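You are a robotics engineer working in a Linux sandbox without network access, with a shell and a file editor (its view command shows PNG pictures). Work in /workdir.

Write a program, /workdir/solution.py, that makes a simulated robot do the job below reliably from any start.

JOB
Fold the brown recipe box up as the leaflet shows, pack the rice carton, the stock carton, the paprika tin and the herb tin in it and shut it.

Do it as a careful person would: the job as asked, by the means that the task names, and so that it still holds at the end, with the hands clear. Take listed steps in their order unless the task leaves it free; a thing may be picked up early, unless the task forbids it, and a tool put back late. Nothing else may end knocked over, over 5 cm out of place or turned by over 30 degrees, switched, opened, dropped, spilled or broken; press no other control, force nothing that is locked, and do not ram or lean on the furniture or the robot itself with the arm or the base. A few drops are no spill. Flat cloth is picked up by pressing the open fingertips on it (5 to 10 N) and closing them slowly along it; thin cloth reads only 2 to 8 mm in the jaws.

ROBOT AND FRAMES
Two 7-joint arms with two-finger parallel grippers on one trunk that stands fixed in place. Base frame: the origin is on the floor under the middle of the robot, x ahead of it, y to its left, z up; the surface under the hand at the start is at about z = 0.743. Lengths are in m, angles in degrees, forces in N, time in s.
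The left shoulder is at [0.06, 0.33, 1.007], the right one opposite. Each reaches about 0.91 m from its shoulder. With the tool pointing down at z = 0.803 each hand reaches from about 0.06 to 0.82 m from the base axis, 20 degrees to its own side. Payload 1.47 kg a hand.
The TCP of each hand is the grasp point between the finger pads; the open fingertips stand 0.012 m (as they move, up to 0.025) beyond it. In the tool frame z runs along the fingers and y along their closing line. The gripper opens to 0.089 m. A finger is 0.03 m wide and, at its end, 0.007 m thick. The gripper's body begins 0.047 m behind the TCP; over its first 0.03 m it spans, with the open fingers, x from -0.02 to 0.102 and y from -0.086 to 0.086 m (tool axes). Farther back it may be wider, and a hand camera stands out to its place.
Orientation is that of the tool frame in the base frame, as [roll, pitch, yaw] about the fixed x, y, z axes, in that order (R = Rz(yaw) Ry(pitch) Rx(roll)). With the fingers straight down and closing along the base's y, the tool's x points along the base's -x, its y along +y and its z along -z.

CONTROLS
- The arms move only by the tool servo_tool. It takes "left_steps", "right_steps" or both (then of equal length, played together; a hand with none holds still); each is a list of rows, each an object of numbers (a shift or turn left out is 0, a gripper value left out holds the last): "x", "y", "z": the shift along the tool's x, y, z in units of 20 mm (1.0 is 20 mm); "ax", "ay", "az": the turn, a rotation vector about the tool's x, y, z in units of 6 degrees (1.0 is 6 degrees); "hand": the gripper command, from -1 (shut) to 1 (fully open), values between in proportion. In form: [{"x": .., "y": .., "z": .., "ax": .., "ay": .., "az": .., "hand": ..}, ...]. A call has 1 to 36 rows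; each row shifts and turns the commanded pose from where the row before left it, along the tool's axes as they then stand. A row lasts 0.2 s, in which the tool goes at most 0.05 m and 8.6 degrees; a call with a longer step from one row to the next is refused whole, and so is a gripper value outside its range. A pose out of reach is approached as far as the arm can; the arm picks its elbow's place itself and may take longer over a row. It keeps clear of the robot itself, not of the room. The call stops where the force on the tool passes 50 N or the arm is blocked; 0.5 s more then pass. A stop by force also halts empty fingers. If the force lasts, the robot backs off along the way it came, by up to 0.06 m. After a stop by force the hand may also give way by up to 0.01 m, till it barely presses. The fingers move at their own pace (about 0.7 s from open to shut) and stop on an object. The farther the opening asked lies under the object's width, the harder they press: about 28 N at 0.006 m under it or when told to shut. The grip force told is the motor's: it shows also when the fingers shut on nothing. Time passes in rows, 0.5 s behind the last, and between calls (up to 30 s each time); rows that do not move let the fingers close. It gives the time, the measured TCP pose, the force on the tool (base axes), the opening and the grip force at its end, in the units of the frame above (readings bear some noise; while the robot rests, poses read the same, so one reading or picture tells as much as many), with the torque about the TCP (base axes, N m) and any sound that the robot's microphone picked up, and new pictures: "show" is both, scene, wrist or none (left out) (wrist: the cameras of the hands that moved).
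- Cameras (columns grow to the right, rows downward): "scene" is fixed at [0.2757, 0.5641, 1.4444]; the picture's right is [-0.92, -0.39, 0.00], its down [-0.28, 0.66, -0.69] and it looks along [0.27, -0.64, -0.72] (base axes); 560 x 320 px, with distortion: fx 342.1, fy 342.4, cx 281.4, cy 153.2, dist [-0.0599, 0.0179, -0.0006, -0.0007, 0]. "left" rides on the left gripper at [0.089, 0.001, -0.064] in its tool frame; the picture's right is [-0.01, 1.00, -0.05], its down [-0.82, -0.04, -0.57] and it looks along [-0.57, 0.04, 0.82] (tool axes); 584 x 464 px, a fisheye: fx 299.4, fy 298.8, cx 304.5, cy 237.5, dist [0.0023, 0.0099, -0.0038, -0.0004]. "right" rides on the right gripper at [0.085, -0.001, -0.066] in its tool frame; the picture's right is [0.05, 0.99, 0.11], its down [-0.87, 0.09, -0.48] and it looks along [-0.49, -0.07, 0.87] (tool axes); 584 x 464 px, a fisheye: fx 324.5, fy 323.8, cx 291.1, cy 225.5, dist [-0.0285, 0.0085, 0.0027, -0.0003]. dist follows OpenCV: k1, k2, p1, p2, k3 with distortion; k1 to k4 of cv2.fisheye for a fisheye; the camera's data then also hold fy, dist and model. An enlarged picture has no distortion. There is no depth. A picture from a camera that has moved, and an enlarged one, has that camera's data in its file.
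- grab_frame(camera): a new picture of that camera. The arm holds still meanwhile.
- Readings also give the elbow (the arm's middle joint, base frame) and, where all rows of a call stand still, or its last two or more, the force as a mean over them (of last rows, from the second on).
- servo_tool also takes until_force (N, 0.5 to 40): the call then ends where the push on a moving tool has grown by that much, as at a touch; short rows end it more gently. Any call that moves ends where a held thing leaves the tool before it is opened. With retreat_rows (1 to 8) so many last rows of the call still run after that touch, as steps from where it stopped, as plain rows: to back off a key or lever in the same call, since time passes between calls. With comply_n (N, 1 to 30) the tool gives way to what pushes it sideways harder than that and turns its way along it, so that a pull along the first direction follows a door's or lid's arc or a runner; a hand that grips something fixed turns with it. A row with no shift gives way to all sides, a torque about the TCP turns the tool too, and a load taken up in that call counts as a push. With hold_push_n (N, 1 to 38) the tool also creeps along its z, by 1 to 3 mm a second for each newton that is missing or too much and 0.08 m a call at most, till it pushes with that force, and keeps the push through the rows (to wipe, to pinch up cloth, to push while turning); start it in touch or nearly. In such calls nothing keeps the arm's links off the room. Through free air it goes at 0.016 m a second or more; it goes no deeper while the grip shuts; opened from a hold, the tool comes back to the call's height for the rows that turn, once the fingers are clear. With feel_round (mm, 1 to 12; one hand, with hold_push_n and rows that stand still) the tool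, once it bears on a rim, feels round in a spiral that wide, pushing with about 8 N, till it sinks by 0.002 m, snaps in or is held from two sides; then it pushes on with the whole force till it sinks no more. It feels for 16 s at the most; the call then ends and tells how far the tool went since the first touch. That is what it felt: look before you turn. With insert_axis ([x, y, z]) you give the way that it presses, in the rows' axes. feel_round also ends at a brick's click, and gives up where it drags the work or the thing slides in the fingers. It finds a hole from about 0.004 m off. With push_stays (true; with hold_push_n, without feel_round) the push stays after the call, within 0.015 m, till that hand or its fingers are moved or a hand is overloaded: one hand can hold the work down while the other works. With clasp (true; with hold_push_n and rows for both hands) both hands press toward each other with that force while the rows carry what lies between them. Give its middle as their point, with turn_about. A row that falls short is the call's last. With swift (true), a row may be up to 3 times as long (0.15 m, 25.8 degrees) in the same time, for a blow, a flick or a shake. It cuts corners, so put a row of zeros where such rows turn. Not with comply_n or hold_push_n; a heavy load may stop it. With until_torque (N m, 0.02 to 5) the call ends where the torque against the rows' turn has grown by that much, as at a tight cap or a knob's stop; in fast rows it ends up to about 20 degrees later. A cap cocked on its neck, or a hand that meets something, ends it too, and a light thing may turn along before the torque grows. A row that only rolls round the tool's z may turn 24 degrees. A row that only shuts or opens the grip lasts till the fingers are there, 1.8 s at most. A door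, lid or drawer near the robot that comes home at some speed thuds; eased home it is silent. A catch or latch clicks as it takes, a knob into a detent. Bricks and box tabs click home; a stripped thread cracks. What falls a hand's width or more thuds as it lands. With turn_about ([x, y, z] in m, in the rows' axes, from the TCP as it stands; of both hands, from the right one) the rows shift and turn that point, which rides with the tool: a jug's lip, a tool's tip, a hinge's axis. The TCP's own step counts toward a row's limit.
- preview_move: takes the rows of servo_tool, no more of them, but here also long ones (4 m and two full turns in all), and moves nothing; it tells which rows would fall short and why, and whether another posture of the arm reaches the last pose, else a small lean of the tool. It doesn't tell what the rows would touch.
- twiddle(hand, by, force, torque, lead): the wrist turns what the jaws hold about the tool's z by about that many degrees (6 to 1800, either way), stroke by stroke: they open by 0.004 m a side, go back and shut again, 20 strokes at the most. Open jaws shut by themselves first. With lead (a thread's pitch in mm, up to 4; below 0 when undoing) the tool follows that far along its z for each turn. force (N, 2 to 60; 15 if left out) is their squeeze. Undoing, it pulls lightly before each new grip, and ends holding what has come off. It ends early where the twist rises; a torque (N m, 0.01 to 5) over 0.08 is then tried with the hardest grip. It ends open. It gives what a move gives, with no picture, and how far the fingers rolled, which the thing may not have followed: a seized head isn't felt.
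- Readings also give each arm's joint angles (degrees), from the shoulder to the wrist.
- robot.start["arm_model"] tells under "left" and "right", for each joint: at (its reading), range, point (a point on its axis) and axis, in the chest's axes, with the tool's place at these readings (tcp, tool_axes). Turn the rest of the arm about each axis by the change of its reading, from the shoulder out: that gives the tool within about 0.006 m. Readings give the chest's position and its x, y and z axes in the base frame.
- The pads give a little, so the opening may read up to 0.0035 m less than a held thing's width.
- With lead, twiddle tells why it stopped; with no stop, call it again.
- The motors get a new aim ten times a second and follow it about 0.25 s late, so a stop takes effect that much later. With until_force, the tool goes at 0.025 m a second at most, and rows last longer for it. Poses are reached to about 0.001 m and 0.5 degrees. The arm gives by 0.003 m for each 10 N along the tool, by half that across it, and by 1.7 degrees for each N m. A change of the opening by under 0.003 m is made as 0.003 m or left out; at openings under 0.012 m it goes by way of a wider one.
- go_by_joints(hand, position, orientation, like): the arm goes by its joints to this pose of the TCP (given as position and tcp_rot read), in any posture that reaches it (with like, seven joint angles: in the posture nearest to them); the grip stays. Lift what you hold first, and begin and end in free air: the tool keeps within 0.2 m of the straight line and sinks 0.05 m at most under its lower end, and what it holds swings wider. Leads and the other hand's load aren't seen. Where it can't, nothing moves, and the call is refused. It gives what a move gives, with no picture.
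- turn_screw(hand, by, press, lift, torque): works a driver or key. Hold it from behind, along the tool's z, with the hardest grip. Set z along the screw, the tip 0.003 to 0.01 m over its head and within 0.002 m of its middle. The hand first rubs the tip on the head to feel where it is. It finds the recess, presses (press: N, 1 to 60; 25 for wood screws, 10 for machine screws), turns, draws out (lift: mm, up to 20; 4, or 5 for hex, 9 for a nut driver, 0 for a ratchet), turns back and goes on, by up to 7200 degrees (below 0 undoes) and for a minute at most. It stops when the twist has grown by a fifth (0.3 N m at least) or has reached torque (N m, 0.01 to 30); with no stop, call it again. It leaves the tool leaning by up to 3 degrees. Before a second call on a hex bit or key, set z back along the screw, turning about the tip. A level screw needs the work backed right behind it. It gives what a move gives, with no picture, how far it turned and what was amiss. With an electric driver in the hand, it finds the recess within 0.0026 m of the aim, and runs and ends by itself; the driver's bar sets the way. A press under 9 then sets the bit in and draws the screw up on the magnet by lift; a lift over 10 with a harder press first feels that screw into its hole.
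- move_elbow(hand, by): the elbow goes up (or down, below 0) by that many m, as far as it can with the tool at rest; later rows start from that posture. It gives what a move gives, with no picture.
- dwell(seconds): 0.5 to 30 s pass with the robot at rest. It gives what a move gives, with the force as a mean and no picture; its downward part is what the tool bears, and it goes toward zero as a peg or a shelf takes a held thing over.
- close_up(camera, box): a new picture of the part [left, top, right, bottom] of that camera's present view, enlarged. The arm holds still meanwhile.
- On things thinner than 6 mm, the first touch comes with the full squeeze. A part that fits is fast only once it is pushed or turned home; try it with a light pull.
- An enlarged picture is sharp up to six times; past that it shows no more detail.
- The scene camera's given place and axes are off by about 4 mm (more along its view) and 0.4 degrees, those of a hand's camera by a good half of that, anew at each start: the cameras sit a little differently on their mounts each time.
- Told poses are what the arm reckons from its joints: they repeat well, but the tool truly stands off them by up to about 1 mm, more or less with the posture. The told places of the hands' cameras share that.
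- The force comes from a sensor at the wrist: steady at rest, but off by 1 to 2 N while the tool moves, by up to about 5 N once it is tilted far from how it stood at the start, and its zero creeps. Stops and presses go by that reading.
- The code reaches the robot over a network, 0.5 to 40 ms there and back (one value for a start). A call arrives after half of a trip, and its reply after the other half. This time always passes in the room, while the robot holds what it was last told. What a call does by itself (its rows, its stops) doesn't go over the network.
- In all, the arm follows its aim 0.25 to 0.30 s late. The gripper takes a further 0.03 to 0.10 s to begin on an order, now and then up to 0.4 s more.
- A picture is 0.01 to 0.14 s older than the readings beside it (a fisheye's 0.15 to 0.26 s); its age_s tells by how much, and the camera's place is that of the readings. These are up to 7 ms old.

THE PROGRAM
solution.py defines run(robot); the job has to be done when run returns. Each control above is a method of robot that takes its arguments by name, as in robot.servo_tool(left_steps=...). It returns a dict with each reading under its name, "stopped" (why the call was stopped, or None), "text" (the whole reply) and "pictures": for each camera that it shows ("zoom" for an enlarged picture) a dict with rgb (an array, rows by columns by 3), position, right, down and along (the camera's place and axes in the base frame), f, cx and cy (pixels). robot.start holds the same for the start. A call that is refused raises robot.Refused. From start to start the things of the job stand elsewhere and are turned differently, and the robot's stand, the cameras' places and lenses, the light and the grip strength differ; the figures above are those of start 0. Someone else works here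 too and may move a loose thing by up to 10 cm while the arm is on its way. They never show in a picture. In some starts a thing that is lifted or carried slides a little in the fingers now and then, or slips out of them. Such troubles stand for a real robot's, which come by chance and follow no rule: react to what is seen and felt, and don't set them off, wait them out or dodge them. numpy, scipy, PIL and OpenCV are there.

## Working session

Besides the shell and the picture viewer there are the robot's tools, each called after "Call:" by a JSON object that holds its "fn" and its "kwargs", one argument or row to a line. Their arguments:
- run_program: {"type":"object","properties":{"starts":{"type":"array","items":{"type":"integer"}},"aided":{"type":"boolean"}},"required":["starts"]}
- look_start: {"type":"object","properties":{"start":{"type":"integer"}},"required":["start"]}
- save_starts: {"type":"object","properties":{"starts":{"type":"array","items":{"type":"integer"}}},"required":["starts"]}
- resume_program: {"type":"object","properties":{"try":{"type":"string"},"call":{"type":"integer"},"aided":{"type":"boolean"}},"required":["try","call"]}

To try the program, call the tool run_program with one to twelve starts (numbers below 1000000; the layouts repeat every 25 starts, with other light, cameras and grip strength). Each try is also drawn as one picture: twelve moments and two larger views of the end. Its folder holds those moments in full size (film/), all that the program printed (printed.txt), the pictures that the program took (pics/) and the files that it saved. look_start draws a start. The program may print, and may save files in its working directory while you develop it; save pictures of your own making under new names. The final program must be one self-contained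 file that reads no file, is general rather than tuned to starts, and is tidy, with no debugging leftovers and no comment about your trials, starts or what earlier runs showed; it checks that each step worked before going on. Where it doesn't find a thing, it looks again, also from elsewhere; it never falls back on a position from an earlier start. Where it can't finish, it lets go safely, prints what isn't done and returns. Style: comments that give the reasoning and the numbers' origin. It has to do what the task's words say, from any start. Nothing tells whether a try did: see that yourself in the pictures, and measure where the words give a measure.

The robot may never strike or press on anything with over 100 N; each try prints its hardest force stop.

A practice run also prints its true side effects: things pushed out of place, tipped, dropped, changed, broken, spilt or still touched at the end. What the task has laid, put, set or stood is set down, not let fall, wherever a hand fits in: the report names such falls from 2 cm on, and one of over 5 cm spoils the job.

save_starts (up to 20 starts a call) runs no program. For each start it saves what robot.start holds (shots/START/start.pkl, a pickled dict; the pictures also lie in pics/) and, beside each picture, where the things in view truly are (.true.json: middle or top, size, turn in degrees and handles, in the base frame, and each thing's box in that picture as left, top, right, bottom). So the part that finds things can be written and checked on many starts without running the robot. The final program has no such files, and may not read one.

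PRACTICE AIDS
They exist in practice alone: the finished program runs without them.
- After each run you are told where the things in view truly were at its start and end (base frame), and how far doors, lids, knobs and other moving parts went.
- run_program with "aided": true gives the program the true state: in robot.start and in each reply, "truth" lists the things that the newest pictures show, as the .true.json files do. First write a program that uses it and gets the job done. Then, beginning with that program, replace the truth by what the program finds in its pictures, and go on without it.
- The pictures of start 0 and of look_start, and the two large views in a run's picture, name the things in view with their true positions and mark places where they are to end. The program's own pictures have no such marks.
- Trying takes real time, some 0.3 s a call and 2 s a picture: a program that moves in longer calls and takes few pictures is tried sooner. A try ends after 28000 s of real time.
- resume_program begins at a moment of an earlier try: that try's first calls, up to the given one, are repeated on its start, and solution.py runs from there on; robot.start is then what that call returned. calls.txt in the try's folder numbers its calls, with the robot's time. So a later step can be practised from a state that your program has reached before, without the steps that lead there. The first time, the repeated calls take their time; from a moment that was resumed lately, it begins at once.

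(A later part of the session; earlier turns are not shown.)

```bash
cd /workdir && ls -la && cat src/a_base.py
```

```text
total 132
drwxr-xr-x 11 agent agent  4096 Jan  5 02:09 .
drwxr-xr-x 22 root  root   4096 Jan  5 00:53 ..
drwxr-xr-x  2 agent agent  4096 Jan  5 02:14 __pycache__
-rw-r--r--  1 agent agent  1172 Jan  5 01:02 cam.py
drwxr-xr-x  2 agent agent  4096 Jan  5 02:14 dev
drwxr-xr-x  2 agent agent  4096 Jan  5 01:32 exp
-rw-r--r--  1 agent agent   387 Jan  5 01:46 fk.py
-rw-r--r--  1 agent agent  1942 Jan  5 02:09 kin.py
-rwxr-xr-x  1 agent agent   121 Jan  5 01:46 mk.sh
-rw-r--r--  1 agent agent   630 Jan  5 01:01 mont.py
-rw-r--r--  1 agent agent  1106 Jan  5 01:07 o1.py
-rw-r--r--  1 agent agent  1132 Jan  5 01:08 o2.py
-rw-r--r--  1 agent agent   459 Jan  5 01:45 o3.py
drwxr-xr-x  2 agent agent  4096 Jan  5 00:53 pics
-rw-r--r--  1 agent agent 13986 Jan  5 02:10 rep.py
drwxr-xr-x 22 agent agent  4096 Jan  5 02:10 runs
drwxr-xr-x 27 agent agent  4096 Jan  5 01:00 shots
-rw-r--r--  1 agent agent 24773 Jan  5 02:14 solution.py
drwxr-xr-x  2 agent agent  4096 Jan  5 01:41 src
drwxr-xr-x  3 agent agent  4096 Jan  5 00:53 start0
-rw-r--r--  1 agent agent   288 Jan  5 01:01 tr.py
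drwxr-xr-x  2 agent agent  4096 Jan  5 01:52 v
-rwxr-xr-x  1 agent agent   359 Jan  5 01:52 z.sh
import cv2
import numpy as np
from scipy import ndimage, optimize
from scipy.spatial.transform import Rotation

HANDS = ("left", "right")
SIDE = {"left": -1, "right": 1}
OTHER = {"left": "right", "right": "left"}
UP = np.array([0.0, 0.0, 1.0])

# The gripper, from the robot's description.
OPEN = 0.089
FINGER_WIDTH = 0.031
FINGER_END = 0.0065
# A row may go 0.05 m and 8.6 degrees; a call has 36 rows at most.
ROW_SHIFT, ROW_TURN, CALL_ROWS, ROW_TIME = 0.045, 8.3, 36, 0.2


class Trouble(Exception):
    """A step did not work and cannot be put right."""


# ---------------------------------------------------------------- geometry

def sin(degrees):
    return np.sin(np.radians(degrees))


def cos(degrees):
    return np.cos(np.radians(degrees))


def vec(*values):
    return np.array(values, float)


def unit(v):
    v = np.asarray(v, float)
    return v / np.linalg.norm(v, axis=-1, keepdims=True)


def turn(axis, degrees):
    return Rotation.from_rotvec(unit(axis) * np.radians(degrees)).as_matrix()


def wrap(degrees, period=360.0):
    return (degrees + period / 2) % period - period / 2


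def sweep(first, last, step):
    """Values from first (left out) to last, no more than step apart."""
    return np.linspace(first, last, max(1, int(np.ceil(abs(last - first) / step))) + 1)[1:]


def tip_reach(opening):
    """How far the fingertips stand beyond the TCP. They swing on 55 mm links, which gives
    the 12 mm (open) to 25 mm of the robot's description."""
    return np.sqrt(0.055 ** 2 - (opening / 2 - 0.009) ** 2) - 0.030


class Pose:
    """A hand's TCP, its axes (as columns) and its opening, in the base frame."""

    def __init__(self, p, axes, opening):
        self.p, self.axes, self.opening = np.asarray(p, float), axes, opening

    def moved(self, shift):
        return Pose(self.p + shift, self.axes, self.opening)

    def opened(self, opening):
        return Pose(self.p, self.axes, opening)

    def turned(self, point, axis, degrees):
        r = turn(axis, degrees)
        return Pose(point + r @ (self.p - point), r @ self.axes, self.opening)

    @property
    def tip(self):
        return self.p + self.axes[:, 2] * tip_reach(self.opening)

    def extent(self, direction):
        """How far the fingertips' corners stand out from their middle in a direction."""
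        x, y, _ = np.abs(direction @ self.axes)
        return x * FINGER_WIDTH / 2 + y * (self.opening / 2 + FINGER_END)

    def backed(self, direction, gap=0.0):
        """Set back so that the leading corner, not the middle, is a gap short of the tip's place."""
        return self.moved(-direction * (self.extent(direction) + gap))


def hand_axes(hand, lean, spin):
    """Tool axes from a lean (the level direction in which the wrist lies from the fingertips,
    as long as the tilt in degrees) and a spin. At spin 0 the hand's camera is on the robot's
    side, at 90 toward the other hand; the last joint allows about 0 to 320 on both arms."""
    tilt = Rotation.from_rotvec(np.radians([-lean[1], lean[0], 0.0])).as_matrix()
    return tilt @ turn(UP, -SIDE[hand] * spin) @ np.diag([-1.0, 1.0, -1.0])


def lean_and_spin(hand, axes):
    """The inverse of hand_axes."""
    wrist = -axes[:, 2]
    level = np.hypot(wrist[0], wrist[1])
    lean = wrist[:2] / max(level, 1e-9) * np.degrees(np.arctan2(level, wrist[2]))
    x = hand_axes(hand, lean, 0).T @ axes[:, 0]
    return lean, (SIDE[hand] * np.degrees(np.arctan2(x[1], x[0])) + 45) % 360 - 45


# ---------------------------------------------------------------- the arms

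class Arms:
    """Moves the hands through absolute poses. Rows count from the commanded pose, not the
    measured one, so that pose is tracked here. Both hands get rows in every call, which keeps
    up the push of a hand that holds the work."""

    def __init__(self, robot):
        self.robot, self.reply = robot, robot.start
        self.aim = {hand: self.measured(hand) for hand in HANDS}
        self.zero = {hand: np.zeros(3) for hand in HANDS}
        self.heard = ""

    def measured(self, hand):
        axes = Rotation.from_euler("xyz", self.reply[hand + "_tcp_rot"], degrees=True)
        return Pose(self.reply[hand + "_position"], axes.as_matrix(), self.reply[hand + "_width"])

    def tare(self, hand):
        """The wrist sensor's zero depends on the tilt, so it is taken anew before a touch."""
        self.zero[hand] = np.array(self.reply[hand + "_force"])

    def force(self, hand):
        return np.array(self.reply[hand + "_force"]) - self.zero[hand]

    @staticmethod
    def _row(a, b):
        shift = a.axes.T @ (b.p - a.p) / 0.02
        twist = Rotation.from_matrix(a.axes.T @ b.axes).as_rotvec(degrees=True) / 6
        grip = np.clip(2 * b.opening / OPEN - 1, -1, 1)
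        return dict(zip(("x", "y", "z", "ax", "ay", "az", "hand"), map(float, [*shift, *twist, grip])))

    def _fill(self, paths, step):
        """Both hands' paths, equally long and cut into pieces that fit a row."""
        filled = {hand: [self.aim[hand]] for hand in HANDS}
        for i in range(max(len(path) for path in paths.values())):
            legs, count = {}, 1
            for hand in HANDS:
                a = filled[hand][-1]
                b = paths[hand][i] if i < len(paths.get(hand, ())) else a
                twist = Rotation.from_matrix(a.axes.T @ b.axes).as_rotvec()
                legs[hand] = a, b, twist
                count = max(count, int(np.ceil(np.linalg.norm(b.p - a.p) / step)),
                            int(np.ceil(np.degrees(np.linalg.norm(twist)) / ROW_TURN)))
            for hand, (a, b, twist) in legs.items():
                for t in np.arange(1, count + 1) / count:
                    filled[hand].append(Pose(a.p + t * (b.p - a.p),
                                             a.axes @ Rotation.from_rotvec(t * twist).as_matrix(),
                                             a.opening + t * (b.opening - a.opening)))
        return filled

    def play(self, paths, step=ROW_SHIFT, **options):
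        """Runs {hand: [poses]} together. True if an until_force touch ended it."""
        filled = self._fill(paths, step)
        for i in range(0, len(filled["left"]) - 1, CALL_ROWS):
            parts = {hand: filled[hand][i:i + CALL_ROWS + 1] for hand in HANDS}
            rows = {hand + "_steps": [self._row(a, b) for a, b in zip(part, part[1:])]
                    for hand, part in parts.items()}
            self.reply = self.robot.servo_tool(**rows, **options)
            self.heard += " ".join(str(v) for k, v in self.reply.items() if "sound" in k or "heard" in k)
            stopped = self.reply["stopped"]
            short = [hand for hand in HANDS if hand + " hand out of reach" in self.reply["text"]]
            for hand, part in parts.items():
                lost = stopped or hand in short
                self.aim[hand] = self.measured(hand).opened(part[-1].opening) if lost else part[-1]
            if stopped and "until_force" in options:
                return True
            if stopped or short:
                raise Trouble(stopped or f"the {short[0]} hand fell short of its aim")
        return False

    def move(self, hand, *poses, step=ROW_SHIFT, **options):
        return self.play({hand: list(poses)}, step, **options)

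    def shift(self, hand, by, step=ROW_SHIFT):
        self.move(hand, self.aim[hand].moved(by), step=step)

    def wait(self, seconds):
        self.move("left", *[self.aim["left"]] * max(1, round(seconds / ROW_TIME)))

    def route(self, hand, goal, height, start=None):
        """Poses that go up to a fingertip height, over and down to the goal. Lean and spin change
        on the way over, so the last joint always turns the way that it can. A hand that leans
        toward its own shoulder lines up with the forearm, where the wrist flips; so the way to
        and from a lean toward the robot bulges toward the other arm."""
        start = start or self.aim[hand]
        a, b = (pose.tip + UP * max(0.0, height - pose.tip[2]) for pose in (start, goal))
        (lean_a, spin_a), (lean_b, spin_b) = (lean_and_spin(hand, pose.axes) for pose in (start, goal))
        around = any(lean[0] < -12 and SIDE[hand] * lean[1] > -12 for lean in (lean_a, lean_b))
        bulge = vec(0, SIDE[hand] * 15) * (around and np.linalg.norm(lean_b - lean_a) > 15)
        swing = np.hypot(spin_b - spin_a, np.linalg.norm(lean_b - lean_a) + 2 * np.linalg.norm(bulge))
        count = int(max(np.linalg.norm(b - a) / ROW_SHIFT, swing / ROW_TURN) * 1.1) + 1
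        poses = [start.moved(a - start.tip)]
        for t in np.arange(1, count + 1) / count:
            lean = lean_a + t * (lean_b - lean_a) + 4 * t * (1 - t) * bulge
            axes = hand_axes(hand, lean, spin_a + t * (spin_b - spin_a))
            poses.append(Pose(a + t * (b - a) - axes[:, 2] * tip_reach(goal.opening), axes, goal.opening))
        return poses + [goal]

    def reseat(self, hand, pose):
        """Goes to a pose in the posture that all later moves count on: elbow up and a little
        outward, wrist not flipped, last joint far from its ends."""
        orientation = Rotation.from_matrix(pose.axes).as_euler("xyz", degrees=True)
        self.reply = self.robot.go_by_joints(hand=hand, position=pose.p.tolist(), orientation=orientation.tolist(),
                                             like=[20, -15, -5, 130, -2, 62, -78])
        self.aim[hand] = pose.opened(self.aim[hand].opening)

    def press(self, hand, direction, newtons, travel, step=0.0015):
        """Advances in small steps until the hand pushes with that force; False if it has gone
        the travel without. Arm and fingers together give about 1 mm for 2.2 N."""
        gone = 0.0
        for _ in range(int(travel / step) + 6):
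            missing = newtons + self.force(hand) @ direction
            if abs(missing) < 0.15 * newtons + 0.3:
                return True
            if gone >= travel:
                break
            advance = np.clip(missing / 2200, -step, step)
            self.shift(hand, direction * advance)
            gone += advance
        return -self.force(hand) @ direction > 0.5 * newtons
```

```bash
cd /workdir && cat src/b_box.py && cat dev/aid.py && cat dev/r3.py
```

```text
# ---------------------------------------------------------------- the box

CARD = 0.003


def cut_pattern(length, width, height):
    """The flat blank that the leaflet draws, for a box of that size. Coordinates: u along the
    box's length to the right, v from the front wall toward the lid, from the floor's middle.
    Gives {panel: (parent, a point of its crease, the way it points from there, outline)}.
    The allowances are the die's: one card thickness for each layer that a panel has to pass."""
    a, b = length / 2, width / 2
    ear, lid = a - 0.0035, a - 0.0112
    rim = b + height
    nose = rim + width - 0.003
    ear_end, wing, tuck = ear + b - 0.0045, 0.85 * height, 0.9 * height
    inner, inner_end = a + height + 0.007, a + 2 * height + 0.0057

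    def both(half):
        return half + [(-u, v) for u, v in half[::-1]]

    panels = {
        "floor": (None, (0, 0), (0, 1), both([(a, -b), (a, b)])),
        "front": ("floor", (0, -b), (0, -1), both([(ear, -rim), (ear, -b)])),
        "back": ("floor", (0, b), (0, 1), both([(ear, b), (ear, rim)])),
        "lid": ("back", (0, rim), (0, 1), both([(lid, rim), (lid, nose)])),
        "tuck": ("lid", (0, nose), (0, 1), both([
            (lid - 0.003, nose), (lid - 0.004, nose + tuck - 0.02),
            (lid - 0.010, nose + tuck - 0.006), (lid - 0.024, nose + tuck)])),
    }
    for hand, s in SIDE.items():
        half = {
            "outer": ("floor", a, [(a, -b - 0.001), (a + height, -b - 0.001),
                                   (a + height, b + 0.001), (a, b + 0.001)]),
            "top": (hand + " outer", a + height, [(a + height, 0.0025 - b), (inner, 0.0025 - b),
                                                  (inner, b - 0.0025), (a + height, b - 0.0025)]),
            "inner": (hand + " top", inner, [(inner, 0.0025 - b), (inner_end, 0.006 - b),
                                             (inner_end, b - 0.006), (inner, b - 0.0025)]),
            "wing": ("lid", lid, [(lid, rim + 0.003), (lid + 0.15 * wing, rim + 0.0045),
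                                  (lid + 0.45 * wing, rim + 0.11 * width),
                                  (lid + 0.72 * wing, rim + 0.24 * width),
                                  (lid + wing, rim + 0.44 * width), (lid + wing, nose - 0.027),
                                  (lid, nose - 0.008)]),
        }
        for wall, t in (("front", -1), ("back", 1)):
            outline = [(ear, b + 0.0035), (ear_end, b + 0.003), (ear_end, rim - 0.018),
                       (ear + 0.6 * (ear_end - ear), rim - 0.0045), (ear, rim - 0.002)]
            half[wall + " ear"] = (wall, ear, [(u, t * v) for u, v in outline[::t]])
        for name, (parent, crease, outline) in half.items():
            panels[f"{hand} {name}"] = (parent, (s * crease, 0), (s, 0), [(s * u, v) for u, v in outline[::s]])
    return panels


class Box:
    """Where the box lies, how large it is and how far each crease is folded (degrees).
    Its origin is on the table under the floor's middle; at heading 0 the lid points along x."""

    def __init__(self, origin, heading, size, folds=None):
        self.origin, self.heading = np.array(origin, float), float(heading)
        self.length, self.width, self.height = self.size = tuple(size)
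        self.folds = dict(folds or {})

    @property
    def axes(self):
        return turn(UP, self.heading - 90)

    def way(self, hand, out, back, up):
        """A direction, with the first coordinate counted toward that hand's own side."""
        return self.axes @ vec(SIDE[hand] * out, back, up)

    def at(self, hand, out, back, up):
        return self.origin + self.way(hand, out, back, up)

    def pose(self, hand, tip, lean=(0, 0), spin=0, opening=0.0):
        """The hand with the middle of its fingertips at a point, leaning (outward, backward)."""
        axes = hand_axes(hand, self.way(hand, *lean, 0), spin - SIDE[hand] * self.heading)
        return Pose(tip - axes[:, 2] * tip_reach(opening), axes, opening)

    def panels(self):
        """{panel: (outline of its middle plane, normal of its inner face)} in the base frame."""
        frames, placed = {None: (self.axes, self.origin + UP * CARD / 2)}, {}
        for name, (parent, crease, way, outline) in cut_pattern(*self.size).items():
            r, t = frames[parent]
            fold = turn((way[1], -way[0], 0), self.folds.get(name, 0.0))
            crease = vec(*crease, 0)
            r, t = frames[name] = r @ fold, t + r @ (crease - fold @ crease)
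            placed[name] = np.array(outline) @ r[:, :2].T + t, r[:, 2]
        return placed


# ---- dev aids
np.set_printoptions(precision=1, suppress=True, linewidth=200)
def dproject(p,P):
    d=np.asarray(P,float)-p['position']; x,y,z=d@p['right'],d@p['down'],d@p['along']
    return np.array([p['f']*x/z+p['cx'],p['f']*y/z+p['cy']]),z
class Count:
    def __init__(s,r): s.r=r; s.n=0; s.start=r.start; s.Refused=r.Refused; s.t=0
    def __getattr__(s,k):
        f=getattr(s.r,k)
        def g(*a,**kw):
            s.n+=1; r=f(*a,**kw); s.t=r.get('time_s',s.t)
            if 'left_joint angles' in r and type(s.r).__name__!='Fake':
                import pickle
                with open('log.pkl','ab') as o: pickle.dump((s.n,k,kw,{x:v for x,v in r.items() if x!='pictures'}),o)
            if k=='servo_tool':
                ex=[l for l in r['text'].split('\n') if l and not l.startswith(('time','left_','right_','chest','left joints','right joints')) and 'as was asked' not in l]
                ek=[x for x in r if not x.startswith(('time','left','right','chest','stopped','text','pictures','truth'))]
                if ex or ek: print('   #',s.n,ex,ek,r.get('left_joint angles'),r.get('right_joint angles'))
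            return r
        return g
class Aid:
    def __init__(s,robot,H=0.063): s.robot=robot; s.H=H; s.scene=None; s.fake=type(robot.r).__name__=='Fake'
    def box(s):
        if s.fake: return s.robot.r.truth()
        r=s.robot.grab_frame(camera='scene'); s.scene=r['pictures']['scene']
        b=[t for t in r['truth'] if t['name']=='brown recipe box']
        if not b: print('no truth of box'); return s.last
        b=b[0]
        s.last=Box([*b['centre'][:2],b['centre'][2]-0.0015],b['yaw']+90,(*b['size'][:2],s.H)); return s.last
    def look(s,tag,P,size=0.2):
        if s.fake: return s.robot.r.report(tag)
        uv,z=dproject(s.scene,P); r=size*s.scene['f']/z
        T=s.robot.close_up(camera='scene',box=[int(x) for x in (max(0,uv[0]-r*1.7),max(0,uv[1]-r),min(560,uv[0]+r*1.7),min(320,uv[1]+r))])['truth']
        sh=lambda n:''.join(w[0] for w in n.split()[3:]) if n!='brown recipe box lid' else 'lid'
        print(f'[{s.robot.n} t={s.robot.t:.0f}]',tag,' '.join('%s=%.0f'%(sh(t['name']),t['now']) for t in T if 'now' in t and abs(t['now'])>0.5),[(t['centre'],t['yaw'],t['tilt']) for t in T if t['name']=='brown recipe box'])
def run(robot):
    robot=Count(robot); J=Job(robot); A=J.arms
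    for h in HANDS: A.reseat(h,J.home(h)); print(A.reply[h+'_joint angles'],A.reply[h+'_position'])
    J.slide(vec(0.404+J.box.width/2+J.box.height-0.045-0.005,0,J.box.origin[2]),0.0)
    n=1 if J.aid.fake else 3
    J.back_wall('left',30*n); J.front_wall('right',30*n)
    J.grip('left'); J.ears('right'); J.go({'right':J.aside('right')},0.1); J.let_go('left')
    J.grip('right'); J.ears('left'); J.side('left',76)
```

```bash
cd /workdir && cat dev/x2.py
```

```text
class Job:
    def __init__(s, robot):
        s.robot=robot; s.arms=Arms(robot); s.aid=Aid(robot); s.box=s.aid.box(); s.look=s.aid.look
    def say(s,hand,tag=''):
        B=s.box; print(s.robot.n,tag,hand[0],B.axes.T@(s.arms.measured(hand).tip-B.origin)*1000,'F',B.axes.T@s.arms.force(hand),'w %.1f'%(s.arms.measured(hand).opening*1000))
    def find(s):
        s.box=s.aid.box(); return s.box
    def hover(s,hand,out,back,lean,spin,up=CARD):
        return s.box.pose(hand,s.box.at(hand,out,back,up),lean,spin).backed(-UP,0.004)
    def go(s,goals,height):
        s.arms.play({h:s.arms.route(h,g,s.box.origin[2]+height) for h,g in goals.items()})
        for h in goals: s.arms.tare(h)
    def home(s,hand):
        return Pose(vec(0.45,-SIDE[hand]*0.27,0.97),hand_axes(hand,(0,0),90),0.0)
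    def aside(s,hand,spin=90):
        return s.box.pose(hand,s.box.at(hand,0.2,-0.03,0.12),(0,0),spin)
    def slide(s,target,heading):
        A,B=s.arms,s.box
        s.go({h:s.hover(h,B.length/2+B.height/2,0,(0,0),40) for h in HANDS},0.1)
        for h in HANDS: A.press(h,-UP,14,0.015,0.006)
        A.play({h:[A.aim[h].turned(B.origin,UP,t*(heading-B.heading)+1e-9).moved(t*(target-B.origin)) for t in sweep(0,1,0.1)] for h in HANDS})
        A.play({h:[A.aim[h].moved(UP*0.02)] for h in HANDS})
        s.find(); print('slid',s.box.origin*1000,s.box.heading,'target',target*1000)
    def back_wall(s,hand,hold=25):
        A,B=s.arms,s.box; L,W,H=B.size; other=OTHER[hand]
        wing=L/2-0.0112+0.85*H; r=H+0.62*W
        def under(a):
            p=B.pose(hand,B.at(hand,wing-0.04,W/2+r*cos(a),r*sin(a)),(72,0),100)
            return p.backed(B.way(hand,0,-sin(a),cos(a)))
        out=B.way(hand,0.06,0,0)
        s.go({other:s.hover(other,0.03,-W/2-H+0.009-FINGER_WIDTH/2,(0,0),0),hand:under(28).moved(out)},0.06)
        A.shift(other,-UP*0.019,step=0.003); s.say(other,'seesaw'); s.look('seesaw',B.origin,0.25)
        A.move(hand,under(28)); A.shift(other,UP*0.03,step=0.005)
        s.go({other:s.hover(other,0.03,-0.034,(0,-46),25,0.025)},0.05)
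        A.shift(other,-UP*0.024,step=0.008); A.press(other,-UP,32,0.025,0.008); s.say(other,'hold'); s.look('hold',B.origin,0.25)
        A.move(hand,*[under(b) for b in sweep(28,138,7)]); s.say(hand,'138'); s.look('138',B.origin,0.2)
        for i in range(hold//15): A.wait(14); s.say(hand,'held')
        A.move(hand,*[under(b) for b in sweep(138,65,8)],under(65).moved(out)); s.look('back',B.origin,0.2)
        s.go({other:s.aside(other,20),hand:s.aside(hand)},0.06)
    def front_wall(s,hand,hold=25):
        A,B=s.arms,s.find(); L,W,H=B.size; other=OTHER[hand]
        def below(a):
            """the wall's edge rests on the fingers' narrow side, and slides toward the tip"""
            r=np.interp(a,(60,110),(H,H-0.012)); depth=np.interp(a,(0,60,110),(0.030,0.016,0.0))
            p=B.pose(hand,B.at(hand,0.055,-W/2-r*cos(a)-CARD/2*sin(a),CARD/2+r*sin(a)-CARD/2*cos(a)),(-5,-28),0)
            return p.moved(p.axes@vec(FINGER_WIDTH/2,0,depth))
        s.go({other:s.hover(other,0.06,0.02,(20,10),270),hand:below(0).moved(B.way(hand,0,-0.025,0))},0.05)
        A.press(other,-UP,30,0.02,0.008)
        A.move(hand,below(0).moved(B.way(hand,0,-0.004,0))); A.press(hand,B.axes[:,1],2.0,0.01,0.002); s.say(hand,'edge')
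        off=A.aim[hand].p-below(0).p; print('off',off*1000); a0=0
        for a in (20,60,110,134):
            A.move(hand,*[below(b).moved(off) for b in sweep(a0,a,8)]); a0=a; s.say(hand,str(a)); s.look(str(a),B.at(hand,0,-W/2,0.03),0.13)
        for i in range(hold//30):
            A.wait(28); s.say(hand,'held')
            A.move(hand,*[below(b).moved(off) for b in sweep(134,62,12)]); s.look('rest',B.at(hand,0,-W/2,0.03),0.13)
            A.move(hand,*[below(b).moved(off) for b in sweep(62,134,12)])
        A.move(hand,*[below(b).moved(off) for b in sweep(134,62,12)],below(62).moved(B.way(hand,0,-0.015,0)))
        s.go({other:s.aside(other,180),hand:s.aside(hand)},0.1); s.look('front',B.origin,0.2)
    def grip(s,hand):
        A,B=s.arms,s.find(); L,W,H=B.size
        p=B.pose(hand,B.at(hand,L/2-0.06,-W/2,H-0.03),(0,0),270,0.0)
        s.go({hand:p.moved(B.way(hand,0,-0.008,0)).opened(0.045)},0.1)
        A.move(hand,p.opened(0.02),p); A.wait(0.4); s.say(hand,'pinch')
        A.press(hand,-UP,10,0.008,0.004); s.say(hand,'down')
    def let_go(s,hand):
        A=s.arms; A.press(hand,-UP,1,0.01,0.006); A.move(hand,A.aim[hand].opened(0.045)); s.go({hand:s.aside(hand).opened(0.045)},0.1)
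    def ears(s,hand):
        A,B=s.arms,s.find(); L,W,H=B.size
        def behind(t,a,r=0.047,h=0.032):
            wall=72 if t>0 else 90
            up=B.way(hand,0,t*cos(wall),sin(wall)); inward=B.way(hand,0,-t*sin(wall),cos(wall)); out=B.way(hand,1,0,0)
            p=B.at(hand,L/2-0.0035,t*W/2,CARD/2)+h*up+r*(out*cos(a)+inward*sin(a)); k=max(0,t)*np.clip((a-60)/90,0,1)
            return B.pose(hand,p,(48-40*k,-8*k),80-70*k).backed(inward*cos(a)-out*sin(a),CARD/2)
        o=B.way(hand,0.05,0,0)
        s.go({hand:behind(-1,-20).moved(o)},0.10)
        for t in (-1,1):
            A.move(hand,behind(t,-20).moved(o),*[behind(t,a) for a in sweep(-35,166,15)]); s.say(hand,'166')
            s.look('ear',B.at(hand,L/2,t*W/2,0.03),0.1)
            A.move(hand,*[behind(t,a) for a in sweep(166,60,20)],behind(t,60).moved(o))
        s.look('ears',B.at(hand,L/2,0,0.03),0.12)
    def side(s,hand,front):
        A,B=s.arms,s.find(); L,W,H=B.size; other=OTHER[hand]
        hinge=B.at(hand,L/2,0,CARD/2); d=0.038; gap=0.05; o=B.way(hand,1,0,0)
        def rise(a):
            k=np.clip((88-a)/45,0,1)
            p=B.pose(hand,hinge+(H+0.007+d)*B.way(hand,cos(a),0,sin(a))+B.way(hand,0,-0.025*k,0),(48*k,0),90*k,gap*(1-k))
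            n=B.way(hand,-sin(a),0,cos(a)); return p.backed(n,CARD/2)
        def over(a):
            b=min(90,a*0.8)
            q=hinge+UP*H+0.007*B.way(hand,-sin(b),0,cos(b))+d*B.way(hand,-sin(a),0,cos(a))+CARD/2*B.way(hand,cos(a),0,sin(a))
            q=q+o*FINGER_END*np.clip((90-a)/60,0,1.3)
            g=gap if a<90 else min(gap,(hinge-q)@o+CARD/2+np.interp(a,(90,120),(0.004,0.0)))
            return B.pose(hand,q+o*g/2,(0,0),0,g)
        s.go({hand:rise(14).moved(o*0.055+UP*0.02)},0.04)
        down=A.aim[other]; A.press(other,-UP,1,0.01,0.006); level=A.aim[other]; u=B.axes[:,0]
        tip=lambda k:level.turned(B.at(hand,0,-W/2,0),u,(90-front)*k).turned(B.at(hand,0,W/2,0),u,-32*k)
        A.move(other,*[tip(k) for k in sweep(0,1,0.12)]); s.look('tipped',hinge+UP*0.04,0.15)
        A.move(hand,rise(14).moved(o*0.035),rise(14)); s.say(hand,'under')
        A.play({other:[tip(k) for k in sweep(1,0,0.12)]+[down]}); s.say(hand,'set'); s.say(other,'set'); s.look('set',hinge+UP*0.04,0.15)
        a0=14
        for a in (43,90):
            A.move(hand,*[rise(b) for b in sweep(a0,a,6)]); a0=a; s.say(hand,'up%d'%a); s.look('up',hinge+UP*0.04,0.1)
        a0=0
        for a in (45,90,120,150,170,180):
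            A.move(hand,*[over(b) for b in sweep(a0,a,8)]); a0=a; s.say(hand,str(a)); s.look(str(a),hinge+UP*0.04,0.1)
        A.move(hand,A.aim[hand].opened(0.0)); s.say(hand,'shut'); s.look('shut',hinge+UP*0.04,0.1)
        A.move(hand,A.aim[hand].opened(0.03)); A.shift(hand,UP*0.08); s.look('free',hinge+UP*0.04,0.1)
```

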